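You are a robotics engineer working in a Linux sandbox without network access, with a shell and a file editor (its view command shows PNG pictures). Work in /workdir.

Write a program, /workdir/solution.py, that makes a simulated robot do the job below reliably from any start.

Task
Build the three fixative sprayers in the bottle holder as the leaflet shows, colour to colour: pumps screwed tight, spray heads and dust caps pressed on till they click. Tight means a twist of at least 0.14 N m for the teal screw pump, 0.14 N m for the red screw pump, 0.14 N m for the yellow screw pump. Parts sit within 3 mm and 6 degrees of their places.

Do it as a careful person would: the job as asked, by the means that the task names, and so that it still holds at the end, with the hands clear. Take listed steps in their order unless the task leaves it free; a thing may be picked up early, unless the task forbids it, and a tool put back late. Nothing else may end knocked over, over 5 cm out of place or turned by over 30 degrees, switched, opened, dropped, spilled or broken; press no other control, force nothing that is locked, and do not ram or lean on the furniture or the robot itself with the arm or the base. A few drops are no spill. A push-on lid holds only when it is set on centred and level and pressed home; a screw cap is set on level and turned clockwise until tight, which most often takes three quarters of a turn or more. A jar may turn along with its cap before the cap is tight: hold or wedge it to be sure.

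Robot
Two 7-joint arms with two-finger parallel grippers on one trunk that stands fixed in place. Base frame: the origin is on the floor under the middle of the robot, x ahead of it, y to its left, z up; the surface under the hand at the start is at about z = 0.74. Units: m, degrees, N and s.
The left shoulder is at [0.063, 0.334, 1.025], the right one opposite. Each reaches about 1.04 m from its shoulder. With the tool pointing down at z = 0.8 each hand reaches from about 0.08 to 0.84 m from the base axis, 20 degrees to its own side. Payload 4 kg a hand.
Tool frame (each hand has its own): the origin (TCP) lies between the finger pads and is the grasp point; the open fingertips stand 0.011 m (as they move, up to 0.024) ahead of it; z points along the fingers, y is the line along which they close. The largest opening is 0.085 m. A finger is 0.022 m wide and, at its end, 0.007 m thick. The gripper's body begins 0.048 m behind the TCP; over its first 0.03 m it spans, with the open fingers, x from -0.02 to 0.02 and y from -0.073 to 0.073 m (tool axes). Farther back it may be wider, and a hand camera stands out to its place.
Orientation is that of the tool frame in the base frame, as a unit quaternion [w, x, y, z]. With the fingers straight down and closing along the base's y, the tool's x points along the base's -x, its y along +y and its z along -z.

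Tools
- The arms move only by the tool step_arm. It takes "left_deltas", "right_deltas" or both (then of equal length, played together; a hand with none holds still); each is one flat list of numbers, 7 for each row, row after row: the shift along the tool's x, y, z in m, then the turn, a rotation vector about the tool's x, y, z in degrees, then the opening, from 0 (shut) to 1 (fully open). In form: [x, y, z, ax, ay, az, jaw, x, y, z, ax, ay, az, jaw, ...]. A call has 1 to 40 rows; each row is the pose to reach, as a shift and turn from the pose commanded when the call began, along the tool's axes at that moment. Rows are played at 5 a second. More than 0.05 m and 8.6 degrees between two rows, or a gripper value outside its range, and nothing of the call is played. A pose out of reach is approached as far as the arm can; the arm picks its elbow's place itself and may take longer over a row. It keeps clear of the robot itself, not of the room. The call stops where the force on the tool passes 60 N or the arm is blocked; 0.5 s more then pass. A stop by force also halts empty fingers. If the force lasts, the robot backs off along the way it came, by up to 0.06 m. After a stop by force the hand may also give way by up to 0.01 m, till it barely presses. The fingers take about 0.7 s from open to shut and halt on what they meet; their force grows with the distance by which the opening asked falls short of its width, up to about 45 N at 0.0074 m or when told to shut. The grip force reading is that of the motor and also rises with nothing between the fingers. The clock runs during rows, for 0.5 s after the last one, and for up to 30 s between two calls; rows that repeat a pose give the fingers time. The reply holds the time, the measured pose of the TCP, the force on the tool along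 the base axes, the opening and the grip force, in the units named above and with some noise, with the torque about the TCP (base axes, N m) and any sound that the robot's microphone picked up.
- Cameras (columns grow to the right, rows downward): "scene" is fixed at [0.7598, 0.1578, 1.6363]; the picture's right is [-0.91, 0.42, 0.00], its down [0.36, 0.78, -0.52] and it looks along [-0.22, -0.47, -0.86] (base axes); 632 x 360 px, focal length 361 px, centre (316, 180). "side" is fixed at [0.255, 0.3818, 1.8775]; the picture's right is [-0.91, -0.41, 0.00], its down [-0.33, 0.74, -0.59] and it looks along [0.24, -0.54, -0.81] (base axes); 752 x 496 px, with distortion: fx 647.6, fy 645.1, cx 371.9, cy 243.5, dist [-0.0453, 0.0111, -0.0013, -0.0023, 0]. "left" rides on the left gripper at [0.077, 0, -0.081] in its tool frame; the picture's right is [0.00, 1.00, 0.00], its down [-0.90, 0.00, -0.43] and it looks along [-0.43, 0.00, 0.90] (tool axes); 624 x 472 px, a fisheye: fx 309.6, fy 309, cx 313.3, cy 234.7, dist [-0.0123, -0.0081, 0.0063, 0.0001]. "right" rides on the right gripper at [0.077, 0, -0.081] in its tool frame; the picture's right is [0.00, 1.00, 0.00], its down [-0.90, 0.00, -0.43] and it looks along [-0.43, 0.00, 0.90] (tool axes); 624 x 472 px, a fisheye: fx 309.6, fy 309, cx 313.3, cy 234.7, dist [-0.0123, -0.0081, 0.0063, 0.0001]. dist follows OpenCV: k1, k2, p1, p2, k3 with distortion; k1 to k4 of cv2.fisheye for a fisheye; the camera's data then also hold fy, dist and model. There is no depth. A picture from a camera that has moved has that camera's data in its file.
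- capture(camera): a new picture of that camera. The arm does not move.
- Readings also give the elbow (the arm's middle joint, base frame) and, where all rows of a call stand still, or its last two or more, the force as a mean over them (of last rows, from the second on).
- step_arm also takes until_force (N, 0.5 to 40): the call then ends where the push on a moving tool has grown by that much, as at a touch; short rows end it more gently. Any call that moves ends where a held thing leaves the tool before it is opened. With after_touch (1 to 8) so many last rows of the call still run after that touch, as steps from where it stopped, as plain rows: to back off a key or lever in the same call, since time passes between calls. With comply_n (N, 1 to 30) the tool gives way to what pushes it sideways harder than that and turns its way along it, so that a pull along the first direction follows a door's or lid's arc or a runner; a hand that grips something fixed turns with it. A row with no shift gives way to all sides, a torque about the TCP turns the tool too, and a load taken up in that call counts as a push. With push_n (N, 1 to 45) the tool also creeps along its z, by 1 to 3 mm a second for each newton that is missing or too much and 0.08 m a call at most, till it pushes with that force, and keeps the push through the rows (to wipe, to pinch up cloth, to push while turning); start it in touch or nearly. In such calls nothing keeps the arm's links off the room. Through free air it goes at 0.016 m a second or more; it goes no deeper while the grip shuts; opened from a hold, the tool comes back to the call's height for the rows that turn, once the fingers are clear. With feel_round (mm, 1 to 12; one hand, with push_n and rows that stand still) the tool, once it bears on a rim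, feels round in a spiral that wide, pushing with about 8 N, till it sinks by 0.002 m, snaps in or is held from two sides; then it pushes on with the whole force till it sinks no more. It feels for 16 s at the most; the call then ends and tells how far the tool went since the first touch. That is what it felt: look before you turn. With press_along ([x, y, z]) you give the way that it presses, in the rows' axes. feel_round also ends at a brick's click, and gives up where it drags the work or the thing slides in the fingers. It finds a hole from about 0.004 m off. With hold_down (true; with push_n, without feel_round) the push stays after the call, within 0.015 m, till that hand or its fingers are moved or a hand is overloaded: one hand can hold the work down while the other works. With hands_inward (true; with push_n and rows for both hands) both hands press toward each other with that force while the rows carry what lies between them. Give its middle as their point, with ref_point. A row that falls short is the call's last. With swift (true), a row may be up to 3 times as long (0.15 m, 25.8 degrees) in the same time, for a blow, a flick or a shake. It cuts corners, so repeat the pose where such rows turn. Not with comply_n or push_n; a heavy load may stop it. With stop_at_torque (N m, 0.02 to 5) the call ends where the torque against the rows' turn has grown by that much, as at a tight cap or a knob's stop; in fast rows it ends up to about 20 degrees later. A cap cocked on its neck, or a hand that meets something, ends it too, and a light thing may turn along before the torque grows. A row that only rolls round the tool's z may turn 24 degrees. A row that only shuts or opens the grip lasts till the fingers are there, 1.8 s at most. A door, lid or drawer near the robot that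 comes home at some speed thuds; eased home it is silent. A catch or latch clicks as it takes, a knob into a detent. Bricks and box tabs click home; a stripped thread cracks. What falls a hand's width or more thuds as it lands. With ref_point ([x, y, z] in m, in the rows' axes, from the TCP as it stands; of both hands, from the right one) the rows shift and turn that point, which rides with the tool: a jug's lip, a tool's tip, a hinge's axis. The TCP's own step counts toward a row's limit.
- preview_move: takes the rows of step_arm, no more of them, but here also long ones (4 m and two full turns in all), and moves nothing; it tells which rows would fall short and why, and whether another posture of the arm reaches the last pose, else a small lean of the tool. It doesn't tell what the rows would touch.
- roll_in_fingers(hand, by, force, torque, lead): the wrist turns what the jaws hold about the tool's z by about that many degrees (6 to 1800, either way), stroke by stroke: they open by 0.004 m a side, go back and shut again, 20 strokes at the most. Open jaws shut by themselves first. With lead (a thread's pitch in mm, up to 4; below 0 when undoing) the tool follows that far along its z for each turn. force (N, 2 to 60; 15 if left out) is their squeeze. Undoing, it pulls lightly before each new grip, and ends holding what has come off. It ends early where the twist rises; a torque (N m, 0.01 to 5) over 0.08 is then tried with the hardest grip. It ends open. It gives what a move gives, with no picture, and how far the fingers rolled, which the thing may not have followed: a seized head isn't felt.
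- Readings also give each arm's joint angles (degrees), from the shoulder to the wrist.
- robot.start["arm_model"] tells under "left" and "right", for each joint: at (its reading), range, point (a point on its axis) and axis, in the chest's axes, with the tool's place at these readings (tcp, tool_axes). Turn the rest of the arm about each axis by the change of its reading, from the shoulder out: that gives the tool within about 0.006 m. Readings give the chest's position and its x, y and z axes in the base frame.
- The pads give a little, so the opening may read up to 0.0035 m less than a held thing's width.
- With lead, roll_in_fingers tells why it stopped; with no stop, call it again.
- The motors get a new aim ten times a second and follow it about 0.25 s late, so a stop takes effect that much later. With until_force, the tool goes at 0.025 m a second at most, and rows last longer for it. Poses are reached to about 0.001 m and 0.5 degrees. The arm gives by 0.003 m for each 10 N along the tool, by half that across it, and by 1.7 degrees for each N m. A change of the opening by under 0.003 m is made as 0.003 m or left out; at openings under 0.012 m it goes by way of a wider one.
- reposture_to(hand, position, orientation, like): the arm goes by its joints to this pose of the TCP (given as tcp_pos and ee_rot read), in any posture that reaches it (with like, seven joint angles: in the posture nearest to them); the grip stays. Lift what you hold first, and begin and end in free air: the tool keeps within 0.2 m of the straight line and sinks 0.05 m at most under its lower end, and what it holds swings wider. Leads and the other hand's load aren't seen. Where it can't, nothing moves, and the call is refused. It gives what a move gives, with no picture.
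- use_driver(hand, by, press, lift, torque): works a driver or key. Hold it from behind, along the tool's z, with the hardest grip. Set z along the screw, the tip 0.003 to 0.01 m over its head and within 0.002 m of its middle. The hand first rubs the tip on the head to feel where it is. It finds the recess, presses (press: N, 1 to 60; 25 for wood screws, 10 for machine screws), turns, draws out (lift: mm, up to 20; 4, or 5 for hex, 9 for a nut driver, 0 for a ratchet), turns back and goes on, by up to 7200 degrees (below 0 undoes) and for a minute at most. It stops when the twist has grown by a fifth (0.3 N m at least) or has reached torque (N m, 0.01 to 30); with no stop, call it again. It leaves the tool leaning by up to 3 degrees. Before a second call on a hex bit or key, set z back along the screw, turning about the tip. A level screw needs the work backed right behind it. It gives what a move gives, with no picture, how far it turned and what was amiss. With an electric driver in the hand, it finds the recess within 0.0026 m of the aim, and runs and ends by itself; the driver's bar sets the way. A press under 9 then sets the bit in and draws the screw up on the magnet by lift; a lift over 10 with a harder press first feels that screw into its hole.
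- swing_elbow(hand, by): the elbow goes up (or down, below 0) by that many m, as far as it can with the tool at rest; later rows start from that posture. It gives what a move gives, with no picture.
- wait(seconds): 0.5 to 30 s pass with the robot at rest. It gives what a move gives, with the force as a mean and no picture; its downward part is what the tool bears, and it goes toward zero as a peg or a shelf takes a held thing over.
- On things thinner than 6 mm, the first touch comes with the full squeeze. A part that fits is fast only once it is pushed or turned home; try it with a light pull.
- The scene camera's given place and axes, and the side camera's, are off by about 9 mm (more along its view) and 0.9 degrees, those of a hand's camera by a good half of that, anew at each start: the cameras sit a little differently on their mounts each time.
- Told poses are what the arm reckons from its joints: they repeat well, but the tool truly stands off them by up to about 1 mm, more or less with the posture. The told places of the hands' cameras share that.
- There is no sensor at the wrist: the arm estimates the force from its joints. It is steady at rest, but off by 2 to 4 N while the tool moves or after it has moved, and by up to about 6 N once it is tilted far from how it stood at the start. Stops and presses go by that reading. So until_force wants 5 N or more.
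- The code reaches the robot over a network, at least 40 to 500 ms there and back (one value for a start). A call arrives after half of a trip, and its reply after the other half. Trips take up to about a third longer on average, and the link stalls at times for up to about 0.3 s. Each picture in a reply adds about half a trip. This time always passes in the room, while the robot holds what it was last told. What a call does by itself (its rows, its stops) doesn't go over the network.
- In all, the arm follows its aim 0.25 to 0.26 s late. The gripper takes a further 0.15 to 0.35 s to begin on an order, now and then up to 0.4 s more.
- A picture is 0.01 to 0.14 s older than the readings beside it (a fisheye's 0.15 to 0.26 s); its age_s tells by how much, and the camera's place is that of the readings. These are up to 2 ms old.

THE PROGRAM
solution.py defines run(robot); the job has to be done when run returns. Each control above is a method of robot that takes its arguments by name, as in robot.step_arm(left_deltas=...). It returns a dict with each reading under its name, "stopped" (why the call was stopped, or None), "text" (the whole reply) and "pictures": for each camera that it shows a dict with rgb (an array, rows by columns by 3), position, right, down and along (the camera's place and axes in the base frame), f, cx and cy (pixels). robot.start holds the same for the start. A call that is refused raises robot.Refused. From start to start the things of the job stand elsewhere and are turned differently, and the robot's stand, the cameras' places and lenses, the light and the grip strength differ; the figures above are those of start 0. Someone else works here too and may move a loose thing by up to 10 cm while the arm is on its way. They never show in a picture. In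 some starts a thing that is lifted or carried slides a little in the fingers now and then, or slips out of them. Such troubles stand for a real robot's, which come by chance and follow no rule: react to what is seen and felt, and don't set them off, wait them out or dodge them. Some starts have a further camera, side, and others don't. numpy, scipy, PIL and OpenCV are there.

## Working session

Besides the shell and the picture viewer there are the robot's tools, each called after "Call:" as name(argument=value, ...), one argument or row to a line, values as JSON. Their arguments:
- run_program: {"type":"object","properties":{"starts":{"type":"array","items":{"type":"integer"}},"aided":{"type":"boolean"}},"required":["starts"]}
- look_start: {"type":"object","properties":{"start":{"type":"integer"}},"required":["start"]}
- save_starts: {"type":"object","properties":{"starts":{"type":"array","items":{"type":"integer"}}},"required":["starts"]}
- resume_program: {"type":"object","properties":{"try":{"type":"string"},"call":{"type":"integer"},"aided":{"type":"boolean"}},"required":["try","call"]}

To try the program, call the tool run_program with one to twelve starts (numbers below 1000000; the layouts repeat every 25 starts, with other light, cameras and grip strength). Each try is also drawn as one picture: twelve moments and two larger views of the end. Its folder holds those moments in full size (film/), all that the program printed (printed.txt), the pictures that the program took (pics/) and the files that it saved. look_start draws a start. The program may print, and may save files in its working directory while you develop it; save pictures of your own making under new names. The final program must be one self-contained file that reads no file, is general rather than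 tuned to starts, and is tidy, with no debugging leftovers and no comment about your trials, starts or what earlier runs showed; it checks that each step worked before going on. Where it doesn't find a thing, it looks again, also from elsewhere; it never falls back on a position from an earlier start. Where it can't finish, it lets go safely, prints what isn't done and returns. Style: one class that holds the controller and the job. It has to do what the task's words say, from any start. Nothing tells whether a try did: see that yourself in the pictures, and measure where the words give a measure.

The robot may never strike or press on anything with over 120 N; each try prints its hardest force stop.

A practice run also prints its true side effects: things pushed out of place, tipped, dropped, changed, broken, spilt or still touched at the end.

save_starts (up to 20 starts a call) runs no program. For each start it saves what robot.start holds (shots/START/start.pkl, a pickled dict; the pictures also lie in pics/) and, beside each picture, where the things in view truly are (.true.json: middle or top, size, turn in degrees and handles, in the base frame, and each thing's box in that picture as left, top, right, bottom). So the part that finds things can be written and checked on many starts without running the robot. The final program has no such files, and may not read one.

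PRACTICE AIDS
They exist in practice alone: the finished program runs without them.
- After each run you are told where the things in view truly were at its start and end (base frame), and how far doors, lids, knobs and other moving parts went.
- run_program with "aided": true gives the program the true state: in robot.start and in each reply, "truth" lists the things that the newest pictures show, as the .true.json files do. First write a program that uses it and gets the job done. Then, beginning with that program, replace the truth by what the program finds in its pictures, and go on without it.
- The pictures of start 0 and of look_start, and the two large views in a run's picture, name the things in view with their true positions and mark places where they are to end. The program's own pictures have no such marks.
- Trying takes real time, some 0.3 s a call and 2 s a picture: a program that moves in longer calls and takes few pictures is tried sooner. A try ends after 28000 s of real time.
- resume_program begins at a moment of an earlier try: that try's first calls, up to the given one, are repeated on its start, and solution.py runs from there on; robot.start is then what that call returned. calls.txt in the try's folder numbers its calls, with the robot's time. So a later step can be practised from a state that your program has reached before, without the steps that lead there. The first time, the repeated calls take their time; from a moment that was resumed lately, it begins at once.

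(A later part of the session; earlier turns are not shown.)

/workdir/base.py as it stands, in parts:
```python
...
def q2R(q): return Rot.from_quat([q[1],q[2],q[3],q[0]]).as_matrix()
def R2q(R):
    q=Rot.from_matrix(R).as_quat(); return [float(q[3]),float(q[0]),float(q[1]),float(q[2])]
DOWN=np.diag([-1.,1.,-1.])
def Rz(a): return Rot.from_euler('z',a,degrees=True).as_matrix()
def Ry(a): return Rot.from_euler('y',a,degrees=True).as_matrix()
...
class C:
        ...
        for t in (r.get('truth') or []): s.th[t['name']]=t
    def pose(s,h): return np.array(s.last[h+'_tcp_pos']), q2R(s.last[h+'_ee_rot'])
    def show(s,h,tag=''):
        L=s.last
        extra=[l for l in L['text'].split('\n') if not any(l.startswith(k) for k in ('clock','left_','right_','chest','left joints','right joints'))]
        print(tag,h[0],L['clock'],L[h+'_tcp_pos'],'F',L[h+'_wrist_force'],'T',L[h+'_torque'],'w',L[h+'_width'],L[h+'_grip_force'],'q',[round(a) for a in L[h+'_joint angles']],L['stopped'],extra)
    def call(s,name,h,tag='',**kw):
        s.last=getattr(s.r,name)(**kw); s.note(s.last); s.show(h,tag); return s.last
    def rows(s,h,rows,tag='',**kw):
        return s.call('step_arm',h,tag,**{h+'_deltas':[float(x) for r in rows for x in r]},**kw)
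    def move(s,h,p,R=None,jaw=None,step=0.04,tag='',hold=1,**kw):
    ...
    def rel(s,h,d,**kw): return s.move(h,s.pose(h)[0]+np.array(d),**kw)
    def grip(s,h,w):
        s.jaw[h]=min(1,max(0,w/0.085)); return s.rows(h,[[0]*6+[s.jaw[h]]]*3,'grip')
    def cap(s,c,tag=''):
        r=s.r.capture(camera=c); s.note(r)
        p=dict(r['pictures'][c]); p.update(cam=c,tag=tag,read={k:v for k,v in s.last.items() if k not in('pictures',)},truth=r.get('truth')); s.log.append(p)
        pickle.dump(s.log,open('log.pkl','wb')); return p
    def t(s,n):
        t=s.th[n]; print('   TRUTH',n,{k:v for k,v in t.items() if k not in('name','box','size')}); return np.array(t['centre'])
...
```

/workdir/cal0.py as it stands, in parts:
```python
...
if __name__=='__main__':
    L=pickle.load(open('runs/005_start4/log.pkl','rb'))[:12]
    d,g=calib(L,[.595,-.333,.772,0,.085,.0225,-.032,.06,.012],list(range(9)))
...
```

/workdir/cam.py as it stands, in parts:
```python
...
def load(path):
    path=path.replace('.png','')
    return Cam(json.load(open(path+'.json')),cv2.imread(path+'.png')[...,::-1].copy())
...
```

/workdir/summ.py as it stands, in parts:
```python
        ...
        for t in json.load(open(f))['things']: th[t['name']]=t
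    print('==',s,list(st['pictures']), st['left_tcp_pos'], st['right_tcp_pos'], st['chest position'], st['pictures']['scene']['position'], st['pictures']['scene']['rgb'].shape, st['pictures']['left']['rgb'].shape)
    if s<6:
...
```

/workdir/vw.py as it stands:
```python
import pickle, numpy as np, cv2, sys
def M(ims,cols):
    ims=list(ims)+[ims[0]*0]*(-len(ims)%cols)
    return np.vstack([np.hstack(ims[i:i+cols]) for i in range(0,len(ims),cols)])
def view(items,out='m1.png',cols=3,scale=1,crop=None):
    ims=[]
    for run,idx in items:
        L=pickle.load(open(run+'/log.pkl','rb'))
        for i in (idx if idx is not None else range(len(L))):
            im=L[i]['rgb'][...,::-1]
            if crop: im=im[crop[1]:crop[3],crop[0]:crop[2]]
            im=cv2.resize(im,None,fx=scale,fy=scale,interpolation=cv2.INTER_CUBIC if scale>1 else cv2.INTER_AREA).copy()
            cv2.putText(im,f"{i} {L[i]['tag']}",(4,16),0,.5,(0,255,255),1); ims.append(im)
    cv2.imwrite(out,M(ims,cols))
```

```bash
cd /workdir; cat > kin.py <<'E'
def rot(axis, deg):
    """Rotation matrices about a base axis (0, 1, 2) for an angle or an array of angles."""
    a = np.radians(np.asarray(deg, float))
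    m = np.zeros(a.shape + (3, 3))
    i, j = (axis + 1) % 3, (axis + 2) % 3
    m[..., axis, axis] = 1
    m[..., i, i] = m[..., j, j] = np.cos(a)
    m[..., j, i] = np.sin(a)
    m[..., i, j] = -np.sin(a)
    return m
def unit(v):
    v = np.asarray(v, float)
    return v / (np.linalg.norm(v, axis=-1, keepdims=True) + 1e-12)
class Arm:
    def __init__(s,start,h):
        m=start['arm_model'][h]; pt=np.array(m['point']); ch=np.array(start['chest position'])
        s.S=ch+[pt[0][0],pt[0][1],pt[1][2]]; s.sg=np.sign(m['axis'][0][2]); s.lim=np.array(m['range'])
        s.L=[np.linalg.norm(pt[3]-pt[1]),np.linalg.norm(pt[5]-pt[3]),np.linalg.norm(np.array(m['tcp'])-pt[5])]
    def fk(s,q):
        q=np.asarray(q,float); g=s.sg
        A=rot(2,g*q[...,0])@rot(1,q[...,1]); B=A@rot(2,-g*q[...,2])@rot(1,q[...,3]); R=B@rot(2,-g*q[...,4])@rot(1,q[...,5])@rot(2,180-g*q[...,6])
        E=s.S+s.L[0]*A[...,2]; W=E+s.L[1]*B[...,2]
        return W+s.L[2]*R[...,2],R,E,W
    def ik(s,p,R,sw):
        """p (n,3), R (n,3,3), sw (k,) -> q (n,2k,7), slack (n,2k)"""
        a,b,c=s.L; g=s.sg
        W=p-c*R[...,2]; v=W-s.S; d=np.linalg.norm(v,axis=-1); n=v/d[:,None]; dc=np.clip(d,a-b+1e-3,a+b-1e-4)
        up=unit(np.array([0,0,1.])-n*n[:,2:]); side=np.cross(n,up)
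        al=(dc*dc+a*a-b*b)/(2*dc); r=np.sqrt(a*a-al*al); t=np.radians(sw)[None,:,None]
        u=(al[:,None,None]*n[:,None]+r[:,None,None]*(up[:,None]*np.cos(t)+side[:,None]*np.sin(t)))/a
        f=unit((n*dc[:,None])[:,None]-a*u)
        q1=np.degrees(np.arctan2(u[...,1],u[...,0])); q2=np.degrees(np.arccos(u[...,2]))
        A=rot(2,q1)@rot(1,q2); fl=np.einsum('...ji,...j->...i',A,f)
        q3=np.degrees(np.arctan2(fl[...,1],fl[...,0])); q4=np.degrees(np.arccos(np.clip(fl[...,2],-1,1)))
        M=np.swapaxes(A@rot(2,q3)@rot(1,q4),-1,-2)@(R@rot(2,180))[:,None]
        q5=np.degrees(np.arctan2(M[...,1,2],M[...,0,2])); q6=np.degrees(np.arccos(np.clip(M[...,2,2],-1,1))); q7=np.degrees(np.arctan2(M[...,2,1],-M[...,2,0]))
        qa=np.stack([g*q1,q2,-g*q3,q4,-g*q5,q6,-g*q7],-1); qb=qa*[1,1,1,1,1,-1,1]+[0,0,0,0,180,0,180]
        q=(np.concatenate([qa,qb],1)+180)%360-180
        slack=np.minimum(q-s.lim[:,0],s.lim[:,1]-q).min(-1)
        return q,np.where((d>a+b)[:,None],-1000*(d-a-b)[:,None]-2,slack)
E
cat kin.py >> base.py; cat >> base.py <<'E'
def best(arm,p,R,ref=None,sw=np.arange(-50,51,10.)):
    q,sl=arm.ik(np.array([p]),np.array([R]),sw); q=q[0]; sl=sl[0]
    cost=np.abs(np.r_[sw,sw])*0.3-np.minimum(sl,30)*2+np.maximum(0,np.abs(q[:,4])-90)
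    if ref is not None: cost+=np.abs(q-ref).sum(1)*0.05
    i=cost.argmin(); return q[i],sl[i]
def repo(c,h,p,R,q=None):
    arm=Arm(START[0],h)
    if q is None: q,sl=best(arm,np.array(p),R)
    print('   like',q.round())
    return c.call('reposture_to',h,'repo',hand=h,position=[float(x) for x in p],orientation=R2q(R),like=[float(x) for x in q])
START=[{'chest position':[0,0,1.0246],'arm_model':ARMMODEL}]
E
python3 - <<'E'
import pickle
st=pickle.load(open('shots/4/start.pkl','rb'))
s=open('base.py').read().replace('ARMMODEL',repr(st['arm_model'])); open('base.py','w').write(s)
from base import *
L=pickle.load(open('runs/005_start4/log.pkl','rb'))
for h in('left','right'):
  arm=Arm(st,h); print(arm.S,arm.L)
  for l in L[::3]:
    r=l['read']; q=np.array(r[h+'_joint angles']); p,R,E,W=arm.fk(q); R1=q2R(r[h+'_ee_rot'])
    qq,sl=arm.ik(np.array([r[h+'_tcp_pos']]),R1[None],np.arange(-120,120,1.)); i=np.abs(qq[0]-q).sum(1).argmin()
    print((p-r[h+'_tcp_pos']).round(3),np.degrees(Rot.from_matrix(R.T@R1).magnitude()).round(1),(qq[0][i]-q).round(1),i%240-120)
E
cat base.py > solution.py; cat >> solution.py <<'E'
def run(robot):
    c=C(robot); h='right'; c.jaw[h]=0.6
    n='teal screw pump'; b='small teal bottle'
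    S=np.array([0.600,-0.254])
    def tr(): c.cap(h); print('      ',[(c.th[x]['yaw'],c.th[x]['tilt'],c.th[x]['centre'][2]) for x in (n,b)], (c.th[n]['yaw']-c.th[b]['yaw'])%360-360)
    c.grip(h,0.05); c.rel(h,[0,0,0.08]); repo(c,h,[*S,0.95],Rz(300)@DOWN); 
    Rl=Rz(-40)@Ry(-72)@DOWN@Rz(180); p=np.array([*S,0.815])-0.010*Rl[:,2]
    repo(c,'left',p-0.12*Rl[:,2]+[0,0,0.08],Rl); c.move('left',p-0.06*Rl[:,2],Rl,jaw=0.7); c.move('left',p,Rl,until_force=8); c.grip('left',0)
    c.move(h,[*S,0.90]); c.move(h,[*S,0.873]); c.grip(h,0)
    c.cap('left'); c.cap('side')
    for k in range(22):
        c.rows(h,[[0,0,0.00004*i,0,0,5*i,c.jaw[h]] for i in (1,2)],'turn'); tr()
E
```

```text
[0.06   0.3299 1.0246] [np.float64(0.4207584104922919), np.float64(0.31446376579822355), np.float64(0.30950008077543373)]
[-0.001  0.002 -0.   ] 0.1 [ 1.2  0.1  1.3 -0.2 -0.3  0.   0.2] 2
[-0.001  0.002 -0.   ] 0.1 [ 1.2  0.1  1.3 -0.2 -0.4  0.   0.2] 2
[-0.001  0.002 -0.   ] 0.1 [ 1.2  0.1  1.3 -0.2 -0.4  0.   0.2] 2
[-0.001  0.001 -0.   ] 0.1 [ 1.2  0.1  1.4 -0.1 -0.4  0.   0.2] 2
[ 0.004 -0.023 -0.006] 0.0 [-16.7 -12.6  21.3   0.7 -16.6 -23.6   4.4] -120
[ 0.004 -0.023 -0.007] 0.1 [-16.6 -12.6  21.1   0.7 -16.5 -23.4   4.4] -120
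[ 0.004 -0.023 -0.007] 0.1 [-16.6 -12.6  21.1   0.7 -16.6 -23.4   4.4] -120
[ 0.06   -0.3301  1.0246] [np.float64(0.42074721627124284), np.float64(0.3143601119735136), np.float64(0.30950014539576554)]
[-0.003 -0.     0.006] 0.2 [-0.2  0.8 -0.2 -1.  -0.  -0.1 -0.2] -28
[-0.002 -0.001  0.001] 0.1 [ 0.2  0.4  0.1 -0.4 -0.1  0.  -0.1] -10
[ 0.003 -0.001 -0.002] 0.1 [-0.  -0.5 -0.1  0.5 -0.1 -0.  -0.1] 12
[-0.002 -0.002  0.001] 0.1 [ 0.4  0.5  0.4 -0.5 -0.4  0.1  0.1] -8
[-0.009 -0.004  0.005] 0.1 [-0.8  1.5 -0.6 -1.3 -0.9  0.1  0. ] -28
[-0.005 -0.004  0.003] 0.1 [-0.1  0.9 -0.3 -0.9 -0.3  0.1 -0.1] -14
[-0.005 -0.004  0.003] 0.1 [-0.1  0.9 -0.3 -0.9 -0.3  0.1 -0.1] -14
```

Call:
resume_program(
  try="runs/009_start4",
  call=135,
  aided=true,
)

```text
start 4: the program ran to its end; ended at 251 s after 56 calls; force stops 0; side effects: spray teal bottle is still touched; spray teal pump is still touched; picture: runs/013_start4/film.png
truly, at the start (base frame, m): small teal bottle middle [0.487, -0.008, 0.796], turned 8.0 degrees; small red bottle middle [0.67, -0.014, 0.796], turned 56.0 degrees; small yellow bottle middle [0.543, -0.075, 0.796], turned 111.0 degrees; teal screw pump middle [0.461, -0.346, 0.753], turned -116.0 degrees; teal spray head middle [0.691, -0.254, 0.748], turned -159.0 degrees; teal dust cap middle [0.517, -0.413, 0.754], turned 53.0 degrees; red screw pump middle [0.647, -0.479, 0.753], turned 117.0 degrees; red spray head middle [0.722, -0.303, 0.748], turned -37.0 degrees; red dust cap middle [0.475, -0.482, 0.754], turned 29.0 degrees; yellow screw pump middle [0.76, -0.648, 0.753], turned -6.0 degrees; yellow spray head middle [0.529, -0.464, 0.748], turned -105.0 degrees; yellow dust cap middle [0.376, -0.566, 0.754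], turned 21.0 degrees; red hand rest stick middle [0.634, 0.071, 0.758], turned 0.0 degrees; pump stand middle [0.63, -0.608, 0.786], turned 0.0 degrees; dust trough middle [0.634, 0.128, 0.763], turned 0.0 degrees; grey batten rest middle [0.635, 0.16, 0.749], turned -90.0 degrees
truly, at the end (base frame, m): small teal bottle middle [0.6, -0.255, 0.804], turned 146.0 degrees; small red bottle middle [0.599, -0.34, 0.804], turned 26.0 degrees; small yellow bottle middle [0.599, -0.425, 0.804], turned 72.0 degrees; teal screw pump middle [0.6, -0.255, 0.823], turned 28.0 degrees; teal spray head middle [0.691, -0.254, 0.748], turned -159.0 degrees; teal dust cap middle [0.517, -0.413, 0.754], turned 53.0 degrees; red screw pump middle [0.647, -0.479, 0.753], turned 117.0 degrees; red spray head middle [0.722, -0.303, 0.748], turned -37.0 degrees; red dust cap middle [0.475, -0.482, 0.754], turned 29.0 degrees; yellow screw pump middle [0.76, -0.648, 0.753], turned -6.0 degrees; yellow spray head middle [0.529, -0.464, 0.748], turned -105.0 degrees; yellow dust cap middle [0.376, -0.566, 0.754], turned 21.0 degrees; sprayer leaflet middle [0.883, -0.34, 0.873], turned -90.0 degrees; red hand rest stick middle [0.634, 0.071, 0.758], turned 0.0 degrees; pump stand middle [0.63, -0.608, 0.786], turned 0.0 degrees; dust trough middle [0.635, 0.128, 0.763], turned 0.0 degrees
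16, 60, 35] None []
       [(28.0, 0, 0.823), (146.0, 0, 0.804)] -118.0
turn r 237.9 [0.5999, -0.2546, 0.8726] F [-0.8, -1.0, -0.9] T [0.16, -0.19, 0.29] w 0.0288 49.6 q [21, 42, 23, 81, -18, 61, 26] None []
       [(28.0, 0, 0.823), (146.0, 0, 0.804)] -118.0
turn r 239.0 [0.6003, -0.254, 0.8723] F [-1.3, -1.9, 1.6] T [0.22, -0.28, 0.55] w 0.0288 49.7 q [22, 42, 26, 81, -19, 61, 18] None []
       [(28.0, 0, 0.823), (146.0, 0, 0.804)] -118.0
turn r 240.0 [0.5995, -0.2541, 0.8723] F [-0.9, -2.4, -0.1] T [0.36, -0.22, 0.44] w 0.0288 49.9 q [23, 42, 28, 81, -21, 61, 9] None []
       [(28.0, 0, 0.823), (146.0, 0, 0.804)] -118.0
turn r 241.1 [0.5997, -0.2541, 0.8723] F [-0.6, -0.8, 2.2] T [0.19, -0.22, 0.33] w 0.0288 49.4 q [26, 43, 32, 81, -24, 62, 1] None []
       [(28.0, 0, 0.823), (146.0, 0, 0.804)] -118.0
turn r 242.1 [0.5995, -0.254, 0.8722] F [-0.9, -1.7, -1.1] T [0.28, -0.26, 0.46] w 0.0288 49.9 q [26, 44, 34, 81, -26, 63, -7] None []
       [(28.0, 0, 0.823), (146.0, 0, 0.804)] -118.0
turn r 243.2 [0.5997, -0.2538, 0.872] F [-0.5, -0.6, 0.6] T [0.09, -0.21, 0.47] w 0.0288 49.6 q [28, 44, 36, 81, -28, 64, -16] None []
       [(28.0, 0, 0.823), (146.0, 0, 0.804)] -118.0
turn r 244.2 [0.5997, -0.2537, 0.872] F [-0.1, -1.2, 2.4] T [0.09, -0.16, 0.38] w 0.0288 49.8 q [29, 45, 38, 81, -29, 64, -25] None []
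       [(28.0, 0, 0.823), (146.0, 0, 0.804)] -118.0
turn r 245.4 [0.5998, -0.2536, 0.8718] F [-0.3, -1.7, 2.6] T [0.19, -0.14, 0.54] w 0.0288 49.9 q [30, 45, 41, 81, -31, 65, -34] None []
       [(28.0, 0, 0.823), (146.0, 0, 0.804)] -118.0
turn r 246.4 [0.5996, -0.2534, 0.8718] F [-0.3, 0.4, 2.2] T [0.26, -0.3, 0.56] w 0.0288 50.1 q [31, 46, 43, 82, -33, 65, -42] None []
       [(28.0, 0, 0.823), (146.0, 0, 0.804)] -118.0
turn r 247.5 [0.5996, -0.2538, 0.8717] F [-0.1, 0.2, -0.8] T [-0.01, -0.18, 0.44] w 0.0288 49.4 q [33, 47, 46, 82, -35, 66, -51] None []
       [(28.0, 0, 0.823), (146.0, 0, 0.804)] -118.0
turn r 248.6 [0.5997, -0.2537, 0.8717] F [-1.0, -0.6, 2.1] T [0.0, -0.32, 0.59] w 0.0288 49.7 q [34, 48, 48, 82, -37, 67, -60] None []
       [(28.0, 0, 0.823), (146.0, 0, 0.804)] -118.0
turn r 249.7 [0.5998, -0.2536, 0.8715] F [1.3, -0.5, -0.1] T [0.31, -0.06, 0.62] w 0.0288 49.3 q [35, 48, 50, 82, -38, 68, -68] None []
       [(28.0, 0, 0.823), (146.0, 0, 0.804)] -118.0
turn r 250.7 [0.6, -0.2539, 0.8715] F [0.3, -1.9, 0.0] T [0.14, 0.0, 0.24] w 0.0288 50.2 q [36, 49, 53, 81, -40, 69, -78] None []
       [(28.0, 0, 0.823), (146.0, 0, 0.804)] -118.0
```

```bash
cd /workdir; head -12 runs/013_start4/printed.txt | cut -c1-200;  tail -n +13 runs/013_start4/printed.txt | sed -e 's/ q \[[^]]*\]//' -e 's/turn r [^F]*//' | paste - - | cut -c1-220 | head -14
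```

```text
grip r 193.2 [0.6, -0.2546, 0.8734] F [-0.6, -0.9, -0.8] T [0.21, -0.13, 0.05] w 0.0504 0.1 q [12, 41, 7, 80, -5, 59, -134] None []
 r 194.3 [0.5997, -0.2536, 0.9455] F [-1.2, -0.4, -1.2] T [0.15, -0.26, 0.02] w 0.0504 0.1 q [12, 36, 8, 74, -5, 70, -134] None []
   like [  8.  36.   0.  73.   0.  71. 112.]
repo r 207.4 [0.6, -0.2542, 0.9501] F [-1.7, -0.2, -1.0] T [0.02, -0.28, 0.04] w 0.0504 0.1 q [7, 36, -2, 73, 2, 70, 111] None []
   like [ 55.  43.   0. 119. -18. -55.   6.]
repo l 216.7 [0.5052, -0.1747, 0.9352] F [-3.0, 0.2, 0.0] T [-0.14, 0.12, 0.29] w 0.0853 0.0 q [55, 43, 0, 119, -18, -55, 6] None []
 l 218.0 [0.5496, -0.2111, 0.8365] F [-2.1, -1.0, -1.2] T [-0.24, 0.17, 0.3] w 0.0592 0.1 q [53, 60, 0, 106, -14, -59, 4] None []
 l 221.2 [0.5924, -0.2481, 0.8183] F [-3.1, -1.3, 1.1] T [-0.21, 0.25, 0.37] w 0.0592 0.1 q [52, 64, 0, 94, -14, -51, 5] None []
grip l 223.0 [0.5921, -0.2482, 0.8186] F [-3.4, -1.3, 0.9] T [-0.2, 0.23, 0.36] w 0.038 46.1 q [52, 64, 0, 94, -14, -51, 5] None []
 r 224.1 [0.6004, -0.2538, 0.9001] F [-0.5, -0.1, -0.4] T [0.13, -0.12, 0.05] w 0.0504 0.1 q [7, 39, -2, 78, 2, 63, 110] None []
 r 225.1 [0.5991, -0.2539, 0.8731] F [-0.4, -1.6, -0.3] T [0.24, -0.09, 0.09] w 0.0504 0.0 q [6, 41, -3, 80, 2, 59, 110] None []
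grip r 227.0 [0.5994, -0.2538, 0.8735] F [0.8, -0.4, -0.1] T [0.1, -0.15, 0.02] w 0.0288 49.3 q [6, 41, -3, 80, 2, 59, 110] None []
F [0.5, -0.1, 1.1] T [0.14, 0.0, 0.03] w 0.0288 49.7 None []	       [(80.0, 0, 0.824), (146.0, 0, 0.804)] -66.0
F [-0.5, 0.2, 2.4] T [0.07, -0.26, 0.09] w 0.0288 49.7 None []	       [(70.0, 0, 0.824), (146.0, 0, 0.804)] -76.0
F [-0.5, -0.8, 2.4] T [0.25, -0.13, 0.07] w 0.0288 49.7 None []	       [(61.0, 0, 0.824), (146.0, 0, 0.804)] -85.0
F [-0.2, -1.1, 3.1] T [0.31, -0.31, 0.03] w 0.0288 49.5 None []	       [(51.0, 0, 0.823), (146.0, 0, 0.804)] -95.0
F [0.0, -0.1, 2.4] T [0.15, -0.38, 0.21] w 0.0288 50.0 None []	       [(41.0, 0, 0.823), (146.0, 0, 0.804)] -105.0
F [1.2, 0.4, 2.8] T [0.07, -0.06, 0.35] w 0.0288 50.1 None []	       [(31.0, 0, 0.823), (146.0, 0, 0.804)] -115.0
F [-0.1, -2.1, 2.0] T [0.27, -0.19, 0.41] w 0.0288 49.9 None []	       [(28.0, 0, 0.823), (146.0, 0, 0.804)] -118.0
F [-0.3, -3.1, 2.6] T [0.34, -0.16, 0.56] w 0.0288 49.5 None []	       [(28.0, 0, 0.823), (146.0, 0, 0.804)] -118.0
F [0.5, -0.9, -1.2] T [0.07, -0.18, 0.54] w 0.0288 49.2 None []	       [(28.0, 0, 0.823), (146.0, 0, 0.804)] -118.0
F [-0.8, -1.0, -0.9] T [0.16, -0.19, 0.29] w 0.0288 49.6 None []	       [(28.0, 0, 0.823), (146.0, 0, 0.804)] -118.0
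F [-1.3, -1.9, 1.6] T [0.22, -0.28, 0.55] w 0.0288 49.7 None []	       [(28.0, 0, 0.823), (146.0, 0, 0.804)] -118.0
F [-0.9, -2.4, -0.1] T [0.36, -0.22, 0.44] w 0.0288 49.9 None []	       [(28.0, 0, 0.823), (146.0, 0, 0.804)] -118.0
F [-0.6, -0.8, 2.2] T [0.19, -0.22, 0.33] w 0.0288 49.4 None []	       [(28.0, 0, 0.823), (146.0, 0, 0.804)] -118.0
F [-0.9, -1.7, -1.1] T [0.28, -0.26, 0.46] w 0.0288 49.9 None []	       [(28.0, 0, 0.823), (146.0, 0, 0.804)] -118.0
```

```bash
cd /workdir; cat base.py > solution.py; cat >> solution.py <<'E'
def run(robot):
    c=C(robot); h='right'; c.jaw[h]=0.6
    b='small teal bottle'; pu='teal screw pump'
    c.grip(h,0.05); c.grip('left',0.06); p,R=c.pose('left'); c.move('left',p-0.1*R[:,2]); c.move('left',p-0.15*R[:,2]+[0,0.15,0.1]); 
    c.rel(h,[0,0,0.10]); 
    for n,w,z0 in(('teal spray head',0.015,0.879),('teal dust cap',0.025,0.869)):
        p=c.t(n); R=Rz(180)@DOWN if 'cap' in n else Rz(120)@DOWN
        c.move(h,[p[0],p[1],0.98],R,jaw=(w+0.02)/0.085); c.move(h,[p[0],p[1],0.80],R); c.cap(h,n); c.move(h,[p[0],p[1],0.769+(0.008 if 'cap' in n else 0)],R); c.cap(h,n)
        c.grip(h,w-0.002); c.cap(h,n); c.t(n);c.grip(h,0); c.cap(h,n); c.t(n); dz=c.pose(h)[0][2]-0.74
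        c.move(h,[p[0],p[1],0.98],R); c.cap(h,n); S=c.t(pu)[:2]
        c.move(h,[*S,0.98],R); c.move(h,[*S,0.895+dz],R); c.move(h,[*S,0.895+dz],R); c.cap(h,n); c.t(n)
        c.move(h,[*S,0.86+dz],R,until_force=5); c.cap(h,n); c.t(n)
        for k in range(10):
            L=c.rows(h,[[0,0,0.0015,0,0,0,0]]*2,'press'); c.cap(h,n); print('     ',c.th[n]['centre'],c.th[n]['tilt'],c.th[pu]['centre'])
            if L[h+'_wrist_force'][2]>35: break
        c.grip(h,0.05); c.rel(h,[0,0,0.05]); c.cap(h,n); c.t(n); c.rel(h,[0,0,0.03])
E
```

```text
(no output)
```

Call:
resume_program(
  try="runs/013_start4",
  call=165,
  aided=true,
)

```text
start 4: the program ran to its end; ended at 310 s after 87 calls; force stops 0; side effects: none; picture: runs/014_start4/film.png
truly, at the start (base frame, m): small teal bottle middle [0.487, -0.008, 0.796], turned 8.0 degrees; small red bottle middle [0.67, -0.014, 0.796], turned 56.0 degrees; small yellow bottle middle [0.543, -0.075, 0.796], turned 111.0 degrees; teal screw pump middle [0.461, -0.346, 0.753], turned -116.0 degrees; teal spray head middle [0.691, -0.254, 0.748], turned -159.0 degrees; teal dust cap middle [0.517, -0.413, 0.754], turned 53.0 degrees; red screw pump middle [0.647, -0.479, 0.753], turned 117.0 degrees; red spray head middle [0.722, -0.303, 0.748], turned -37.0 degrees; red dust cap middle [0.475, -0.482, 0.754], turned 29.0 degrees; yellow screw pump middle [0.76, -0.648, 0.753], turned -6.0 degrees; yellow spray head middle [0.529, -0.464, 0.748], turned -105.0 degrees; yellow dust cap middle [0.376, -0.566, 0.754], turned 21.0 degrees; red hand rest stick middle [0.634, 0.071, 0.758], turned 0.0 degrees; pump stand middle [0.63, -0.608, 0.786], turned 0.0 degrees; dust trough middle [0.634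, 0.128, 0.763], turned 0.0 degrees; grey batten rest middle [0.635, 0.16, 0.749], turned -90.0 degrees
truly, at the end (base frame, m): small teal bottle middle [0.599, -0.255, 0.804], turned 147.0 degrees; small red bottle middle [0.599, -0.34, 0.804], turned 26.0 degrees; small yellow bottle middle [0.599, -0.425, 0.804], turned 72.0 degrees; teal screw pump middle [0.599, -0.255, 0.823], turned 29.0 degrees; teal spray head middle [0.599, -0.255, 0.883], turned -160.0 degrees; teal dust cap middle [0.599, -0.255, 0.879], turned 50.0 degrees; red screw pump middle [0.647, -0.479, 0.753], turned 117.0 degrees; red spray head middle [0.722, -0.303, 0.748], turned -37.0 degrees; red dust cap middle [0.475, -0.482, 0.754], turned 29.0 degrees; yellow screw pump middle [0.76, -0.648, 0.753], turned -6.0 degrees; yellow spray head middle [0.529, -0.464, 0.748], turned -105.0 degrees; yellow dust cap middle [0.376, -0.566, 0.754], turned 21.0 degrees; red hand rest stick middle [0.634, 0.071, 0.758], turned 0.0 degrees; dust trough middle [0.635, 0.128, 0.763], turned 0.0 degrees; grey batten rest middle [0.634, 0.16, 0.749], turned -90.0 degrees; top rail middle [0.634, 0.188, 0.759], turned 0.0 degrees
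tool got"]
   TRUTH teal dust cap {'centre': [0.599, -0.255, 0.879], 'yaw': 52.0, 'tilt': 0, 'foot_top_z': [0.865, 0.894]}
press r 296.4 [0.5993, -0.2543, 0.9017] F [-2.2, -1.7, 3.3] T [0.31, -0.32, 0.15] w 0.0244 47.6 q [23, 40, 27, 78, -18, 66, 5] None []
      [0.599, -0.255, 0.879] 0 [0.599, -0.255, 0.823]
press r 297.5 [0.5995, -0.2543, 0.9018] F [-2.4, -1.7, 4.9] T [0.29, -0.32, 0.12] w 0.0244 47.7 q [23, 40, 27, 78, -18, 66, 5] None []
      [0.6, -0.255, 0.879] 0 [0.599, -0.255, 0.823]
press r 298.5 [0.5999, -0.2542, 0.9019] F [-2.6, -1.7, 6.5] T [0.29, -0.3, 0.14] w 0.0244 47.8 q [23, 40, 27, 78, -18, 66, 5] None []
      [0.6, -0.255, 0.879] 0 [0.599, -0.255, 0.823]
press r 299.6 [0.5996, -0.2541, 0.9019] F [-2.9, -2.1, 9.2] T [0.29, -0.29, 0.11] w 0.0244 47.3 q [23, 40, 27, 78, -18, 65, 5] None []
      [0.6, -0.254, 0.879] 0 [0.599, -0.255, 0.823]
press r 300.6 [0.6003, -0.2541, 0.9019] F [-4.0, -1.9, 12.7] T [0.2, -0.3, 0.09] w 0.0244 47.3 q [23, 40, 27, 78, -18, 66, 5] None []
      [0.6, -0.254, 0.879] 0 [0.6, -0.255, 0.823]
press r 301.7 [0.6002, -0.2542, 0.9019] F [-4.0, -1.7, 13.5] T [0.21, -0.3, 0.09] w 0.0244 47.5 q [23, 40, 27, 78, -18, 65, 5] None []
      [0.6, -0.254, 0.879] 0 [0.6, -0.255, 0.823]
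press r 302.7 [0.6007, -0.2545, 0.9022] F [-4.7, -1.6, 17.3] T [0.25, -0.32, 0.08] w 0.0244 47.8 q [23, 40, 27, 78, -18, 65, 6] None []
      [0.601, -0.255, 0.879] 0 [0.6, -0.255, 0.823]
press r 303.8 [0.6009, -0.2544, 0.9022] F [-4.6, -1.3, 18.3] T [0.19, -0.35, 0.05] w 0.0244 47.5 q [23, 40, 27, 79, -18, 65, 6] None []
      [0.601, -0.255, 0.879] 0 [0.6, -0.255, 0.823]
press r 304.9 [0.6007, -0.2544, 0.9021] F [-4.8, -1.4, 19.8] T [0.21, -0.33, 0.07] w 0.0244 47.6 q [23, 40, 27, 79, -18, 65, 6] None []
      [0.601, -0.255, 0.879] 0 [0.6, -0.255, 0.823]
press r 306.1 [0.6016, -0.2549, 0.9018] F [-5.2, -2.0, 22.6] T [0.16, -0.34, 0.06] w 0.0244 47.6 q [23, 40, 27, 79, -18, 65, 6] None []
      [0.602, -0.255, 0.879] 0 [0.601, -0.255, 0.823]
grip r 308.3 [0.6016, -0.2549, 0.9019] F [-1.6, -1.8, -1.1] T [0.24, -0.4, -0.02] w 0.0504 0.2 q [23, 40, 26, 79, -18, 65, 6] None []
 r 309.4 [0.5997, -0.2545, 0.937] F [-1.5, -1.1, -1.7] T [0.09, -0.16, -0.09] w 0.0504 0.0 q [23, 38, 27, 76, -17, 70, 4] None []
   TRUTH teal dust cap {'centre': [0.599, -0.255, 0.879], 'yaw': 50.0, 'tilt': 1, 'foot_top_z': [0.864, 0.894]}
 r 310.5 [0.5999, -0.254, 0.9674] F [-1.1, -1.2, -0.9] T [0.17, -0.21, 0.06] w 0.0504 0.2 q [23, 37, 27, 72, -16, 75, 3] None []
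```

```bash
cd /workdir; sed -e 's/ q \[[^]]*\]//' -e 's/ T \[[^]]*\]//' -e 's/stopped in row \([0-9]*\).*as far along as the tool got \[/STOP [/' runs/014_start4/printed.txt | cut -c1-200 | head -48 | tail -40
```

```text
 r 250.9 [0.6916, -0.2541, 0.7683] F [-0.8, -1.8, -1.3] w 0.0349 0.2 None []
grip r 252.6 [0.6915, -0.254, 0.7695] F [-0.7, -1.6, -1.0] w 0.0147 18.8 None []
   TRUTH teal spray head {'centre': [0.691, -0.254, 0.748], 'yaw': -159.0, 'tilt': 0, 'foot_top_z': [0.74, 0.756]}
grip r 254.2 [0.6915, -0.254, 0.7695] F [-0.8, -1.7, -1.2] w 0.0147 49.5 None []
   TRUTH teal spray head {'centre': [0.691, -0.254, 0.748], 'yaw': -159.0, 'tilt': 0, 'foot_top_z': [0.74, 0.756]}
 r 256.4 [0.6912, -0.255, 0.98] F [-1.3, 0.4, -0.9] w 0.0147 49.9 None []
   TRUTH teal screw pump {'centre': [0.6, -0.254, 0.823], 'yaw': 29.0, 'tilt': 0, 'foot_top_z': [0.767, 0.879]}
 r 257.9 [0.5998, -0.2536, 0.9794] F [0.4, -1.9, -0.7] w 0.0147 49.4 None []
 r 259.1 [0.6001, -0.2542, 0.9247] F [-2.0, -0.3, 0.1] w 0.0147 49.9 None []
 r 260.0 [0.6003, -0.2544, 0.9249] F [-0.6, -1.1, -0.3] w 0.0147 50.3 None []
   TRUTH teal spray head {'centre': [0.6, -0.254, 0.904], 'yaw': -159.0, 'tilt': 0, 'foot_top_z': [0.896, 0.912]}
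 r 261.8 [0.6007, -0.2546, 0.907] F [-1.0, 0.1, -1.9] w 0.0147 49.2 STOP ["stopped in row 1 (right hand): the force on the tool changed by as much as was asked; the commanded pose now lies on the row'
   TRUTH teal spray head {'centre': [0.601, -0.254, 0.886], 'yaw': -159.0, 'tilt': 0, 'foot_top_z': [0.878, 0.894]}
press r 263.6 [0.6002, -0.2544, 0.9068] F [-0.6, -0.6, 1.5] w 0.0147 49.9 None []
      [0.6, -0.254, 0.886] 0 [0.6, -0.254, 0.823]
press r 264.6 [0.6005, -0.2548, 0.9067] F [-1.5, -0.8, 5.0] w 0.0147 49.5 None []
      [0.6, -0.254, 0.885] 0 [0.6, -0.254, 0.823]
press r 265.7 [0.6005, -0.2543, 0.9067] F [-1.1, -1.4, 6.7] w 0.0147 50.1 None []
      [0.6, -0.254, 0.886] 0 [0.6, -0.254, 0.823]
press r 266.7 [0.6005, -0.2547, 0.9067] F [-2.2, -0.9, 9.4] w 0.0147 49.8 None []
      [0.6, -0.254, 0.885] 0 [0.6, -0.254, 0.823]
press r 267.8 [0.6007, -0.2546, 0.9067] F [-2.4, -1.2, 11.2] w 0.0147 50.5 None []
      [0.601, -0.254, 0.885] 0 [0.6, -0.254, 0.823]
press r 268.8 [0.601, -0.2545, 0.9064] F [-2.9, -1.0, 13.4] w 0.0147 50.1 None []
      [0.601, -0.254, 0.885] 0 [0.601, -0.254, 0.823]
press r 269.8 [0.6011, -0.2545, 0.9061] F [-3.5, -1.0, 15.4] w 0.0147 49.1 None []
      [0.601, -0.254, 0.885] 0 [0.601, -0.254, 0.823]
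press r 270.9 [0.6012, -0.2545, 0.9059] F [-4.0, -1.0, 17.1] w 0.0147 50.0 None []
      [0.601, -0.254, 0.884] 0 [0.601, -0.254, 0.823]
press r 271.9 [0.6012, -0.2546, 0.9054] F [-4.3, -1.0, 18.7] w 0.0147 49.7 None []
      [0.601, -0.254, 0.884] 0 [0.601, -0.254, 0.823]
press r 273.0 [0.6015, -0.2545, 0.9052] F [-4.8, -0.9, 20.8] w 0.0147 49.8 None []
      [0.602, -0.254, 0.884] 0 [0.601, -0.254, 0.823]
grip r 275.4 [0.6026, -0.2545, 0.9053] F [-0.4, -0.5, -1.3] w 0.0508 0.1 None []
 r 276.5 [0.6003, -0.2537, 0.9422] F [-1.9, -1.1, -0.5] w 0.0508 0.1 None []
   TRUTH teal spray head {'centre': [0.599, -0.255, 0.884], 'yaw': -160.0, 'tilt': 2, 'foot_top_z': [0.875, 0.892]}
 r 277.5 [0.6004, -0.254, 0.9722] F [-0.7, -0.3, -1.0] w 0.0508 0.1 None []
   TRUTH teal dust cap {'centre': [0.517, -0.413, 0.754], 'yaw': 53.0, 'tilt': 0, 'foot_top_z': [0.74, 0.769]}
 r 279.9 [0.517, -0.4125, 0.9812] F [-0.5, -0.7, -0.7] w 0.0447 0.0 None []
 r 282.4 [0.5181, -0.4131, 0.8002] F [-1.0, -1.2, -0.7] w 0.0447 0.1 None []
```

```bash
cd /workdir; sed -e 's/ q \[[^]]*\]//' -e 's/ T \[[^]]*\]//' -e 's/stopped in row \([0-9]*\).*as far along as the tool got \[/STOP [/' runs/014_start4/printed.txt | cut -c1-300 | sed -n 49,62p;  python3 -c "
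from vw import *
view([('runs/014_start4',[0,1,3,5,6,16,17,19,21,23,24,35])],cols=4,scale=2,crop=(210,140,440,350))"; grep -c . runs/014_start4/calls.txt; sed -n '166,230p' runs/014_start4/calls.txt | tr '\n' ';'
```

```text
 r 283.4 [0.5162, -0.4122, 0.7768] F [-0.7, -1.5, -0.8] w 0.0447 0.1 None []
grip r 285.3 [0.5169, -0.4126, 0.777] F [-0.5, -1.9, -1.1] w 0.0244 18.0 None []
   TRUTH teal dust cap {'centre': [0.517, -0.413, 0.755], 'yaw': 53.0, 'tilt': 0, 'foot_top_z': [0.74, 0.769]}
grip r 286.8 [0.517, -0.4126, 0.7771] F [-0.5, -1.9, -1.1] w 0.0244 47.5 None []
   TRUTH teal dust cap {'centre': [0.517, -0.413, 0.755], 'yaw': 53.0, 'tilt': 0, 'foot_top_z': [0.74, 0.769]}
 r 289.1 [0.5169, -0.4137, 0.9805] F [-2.5, -1.4, -1.3] w 0.0244 47.5 None []
   TRUTH teal screw pump {'centre': [0.599, -0.255, 0.823], 'yaw': 29.0, 'tilt': 0, 'foot_top_z': [0.767, 0.879]}
 r 290.9 [0.5987, -0.2541, 0.9794] F [-0.7, -1.1, -1.2] w 0.0244 48.1 None []
 r 292.1 [0.5984, -0.2558, 0.9318] F [-1.2, -0.8, 0.0] w 0.0244 47.3 None []
 r 293.1 [0.6, -0.2551, 0.9321] F [-1.1, -1.1, -0.7] w 0.0244 47.7 None []
   TRUTH teal dust cap {'centre': [0.6, -0.255, 0.909], 'yaw': 53.0, 'tilt': 0, 'foot_top_z': [0.895, 0.924]}
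 r 295.4 [0.5991, -0.2543, 0.9018] F [-1.6, -1.8, 0.5] w 0.0244 47.7 STOP ["stopped in row 2 (right hand): the force on the tool changed by as much as was asked; the commanded pose now lies on the row's line, as far along as the tool got"]
   TRUTH teal dust cap {'centre': [0.599, -0.255, 0.879], 'yaw': 52.0, 'tilt': 0, 'foot_top_z': [0.865, 0.894]}
press r 296.4 [0.5993, -0.2543, 0.9017] F [-2.2, -1.7, 3.3] w 0.0244 47.6 None []
252
166 238.7 s step_arm;167 240.3 s step_arm;168 241.6 s step_arm;169 243.6 s step_arm;170 244.9 s step_arm;171 248.2 s step_arm;172 249.9 s step_arm;173 250.0 s capture;174 250.9 s step_arm;175 251.0 s capture;176 252.6 s step_arm;177 252.6 s capture;178 254.2 s step_arm;179 254.3 s capture;180 256.4 s step_arm;181 256.5 s capture;182 257.9 s step_arm;183 259.1 s step_arm;184 260.0 s step_arm;185 260.1 s capture;186 261.8 s step_arm;187 261.9 s capture;188 263.6 s step_arm;189 263.6 s capture;190 264.6 s step_arm;191 264.7 s capture;192 265.7 s step_arm;193 265.7 s capture;194 266.7 s step_arm;195 266.8 s capture;196 267.8 s step_arm;197 267.8 s capture;198 268.8 s step_arm;199 268.9 s capture;200 269.8 s step_arm;201 269.9 s capture;202 270.9 s step_arm;203 270.9 s capture;204 271.9 s step_arm;205 272.0 s capture;206 273.0 s step_arm;207 273.0 s capture;208 275.4 s step_arm;209 276.5 s step_arm;210 276.6 s capture;211 277.5 s step_arm;212 279.9 s step_arm;213 282.4 s step_arm;214 282.4 s capture;215 283.4 s step_arm;216 283.5 s capture;217 285.3 s step_arm;218 285.4 s capture;219 286.8 s step_arm;220 286.8 s capture;221 289.1 s step_arm;222 289.1 s capture;223 290.9 s step_arm;224 292.1 s step_arm;225 293.1 s step_arm;226 293.1 s capture;227 295.4 s step_arm;228 295.4 s capture;229 296.4 s step_arm;230 296.5 s capture;
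```

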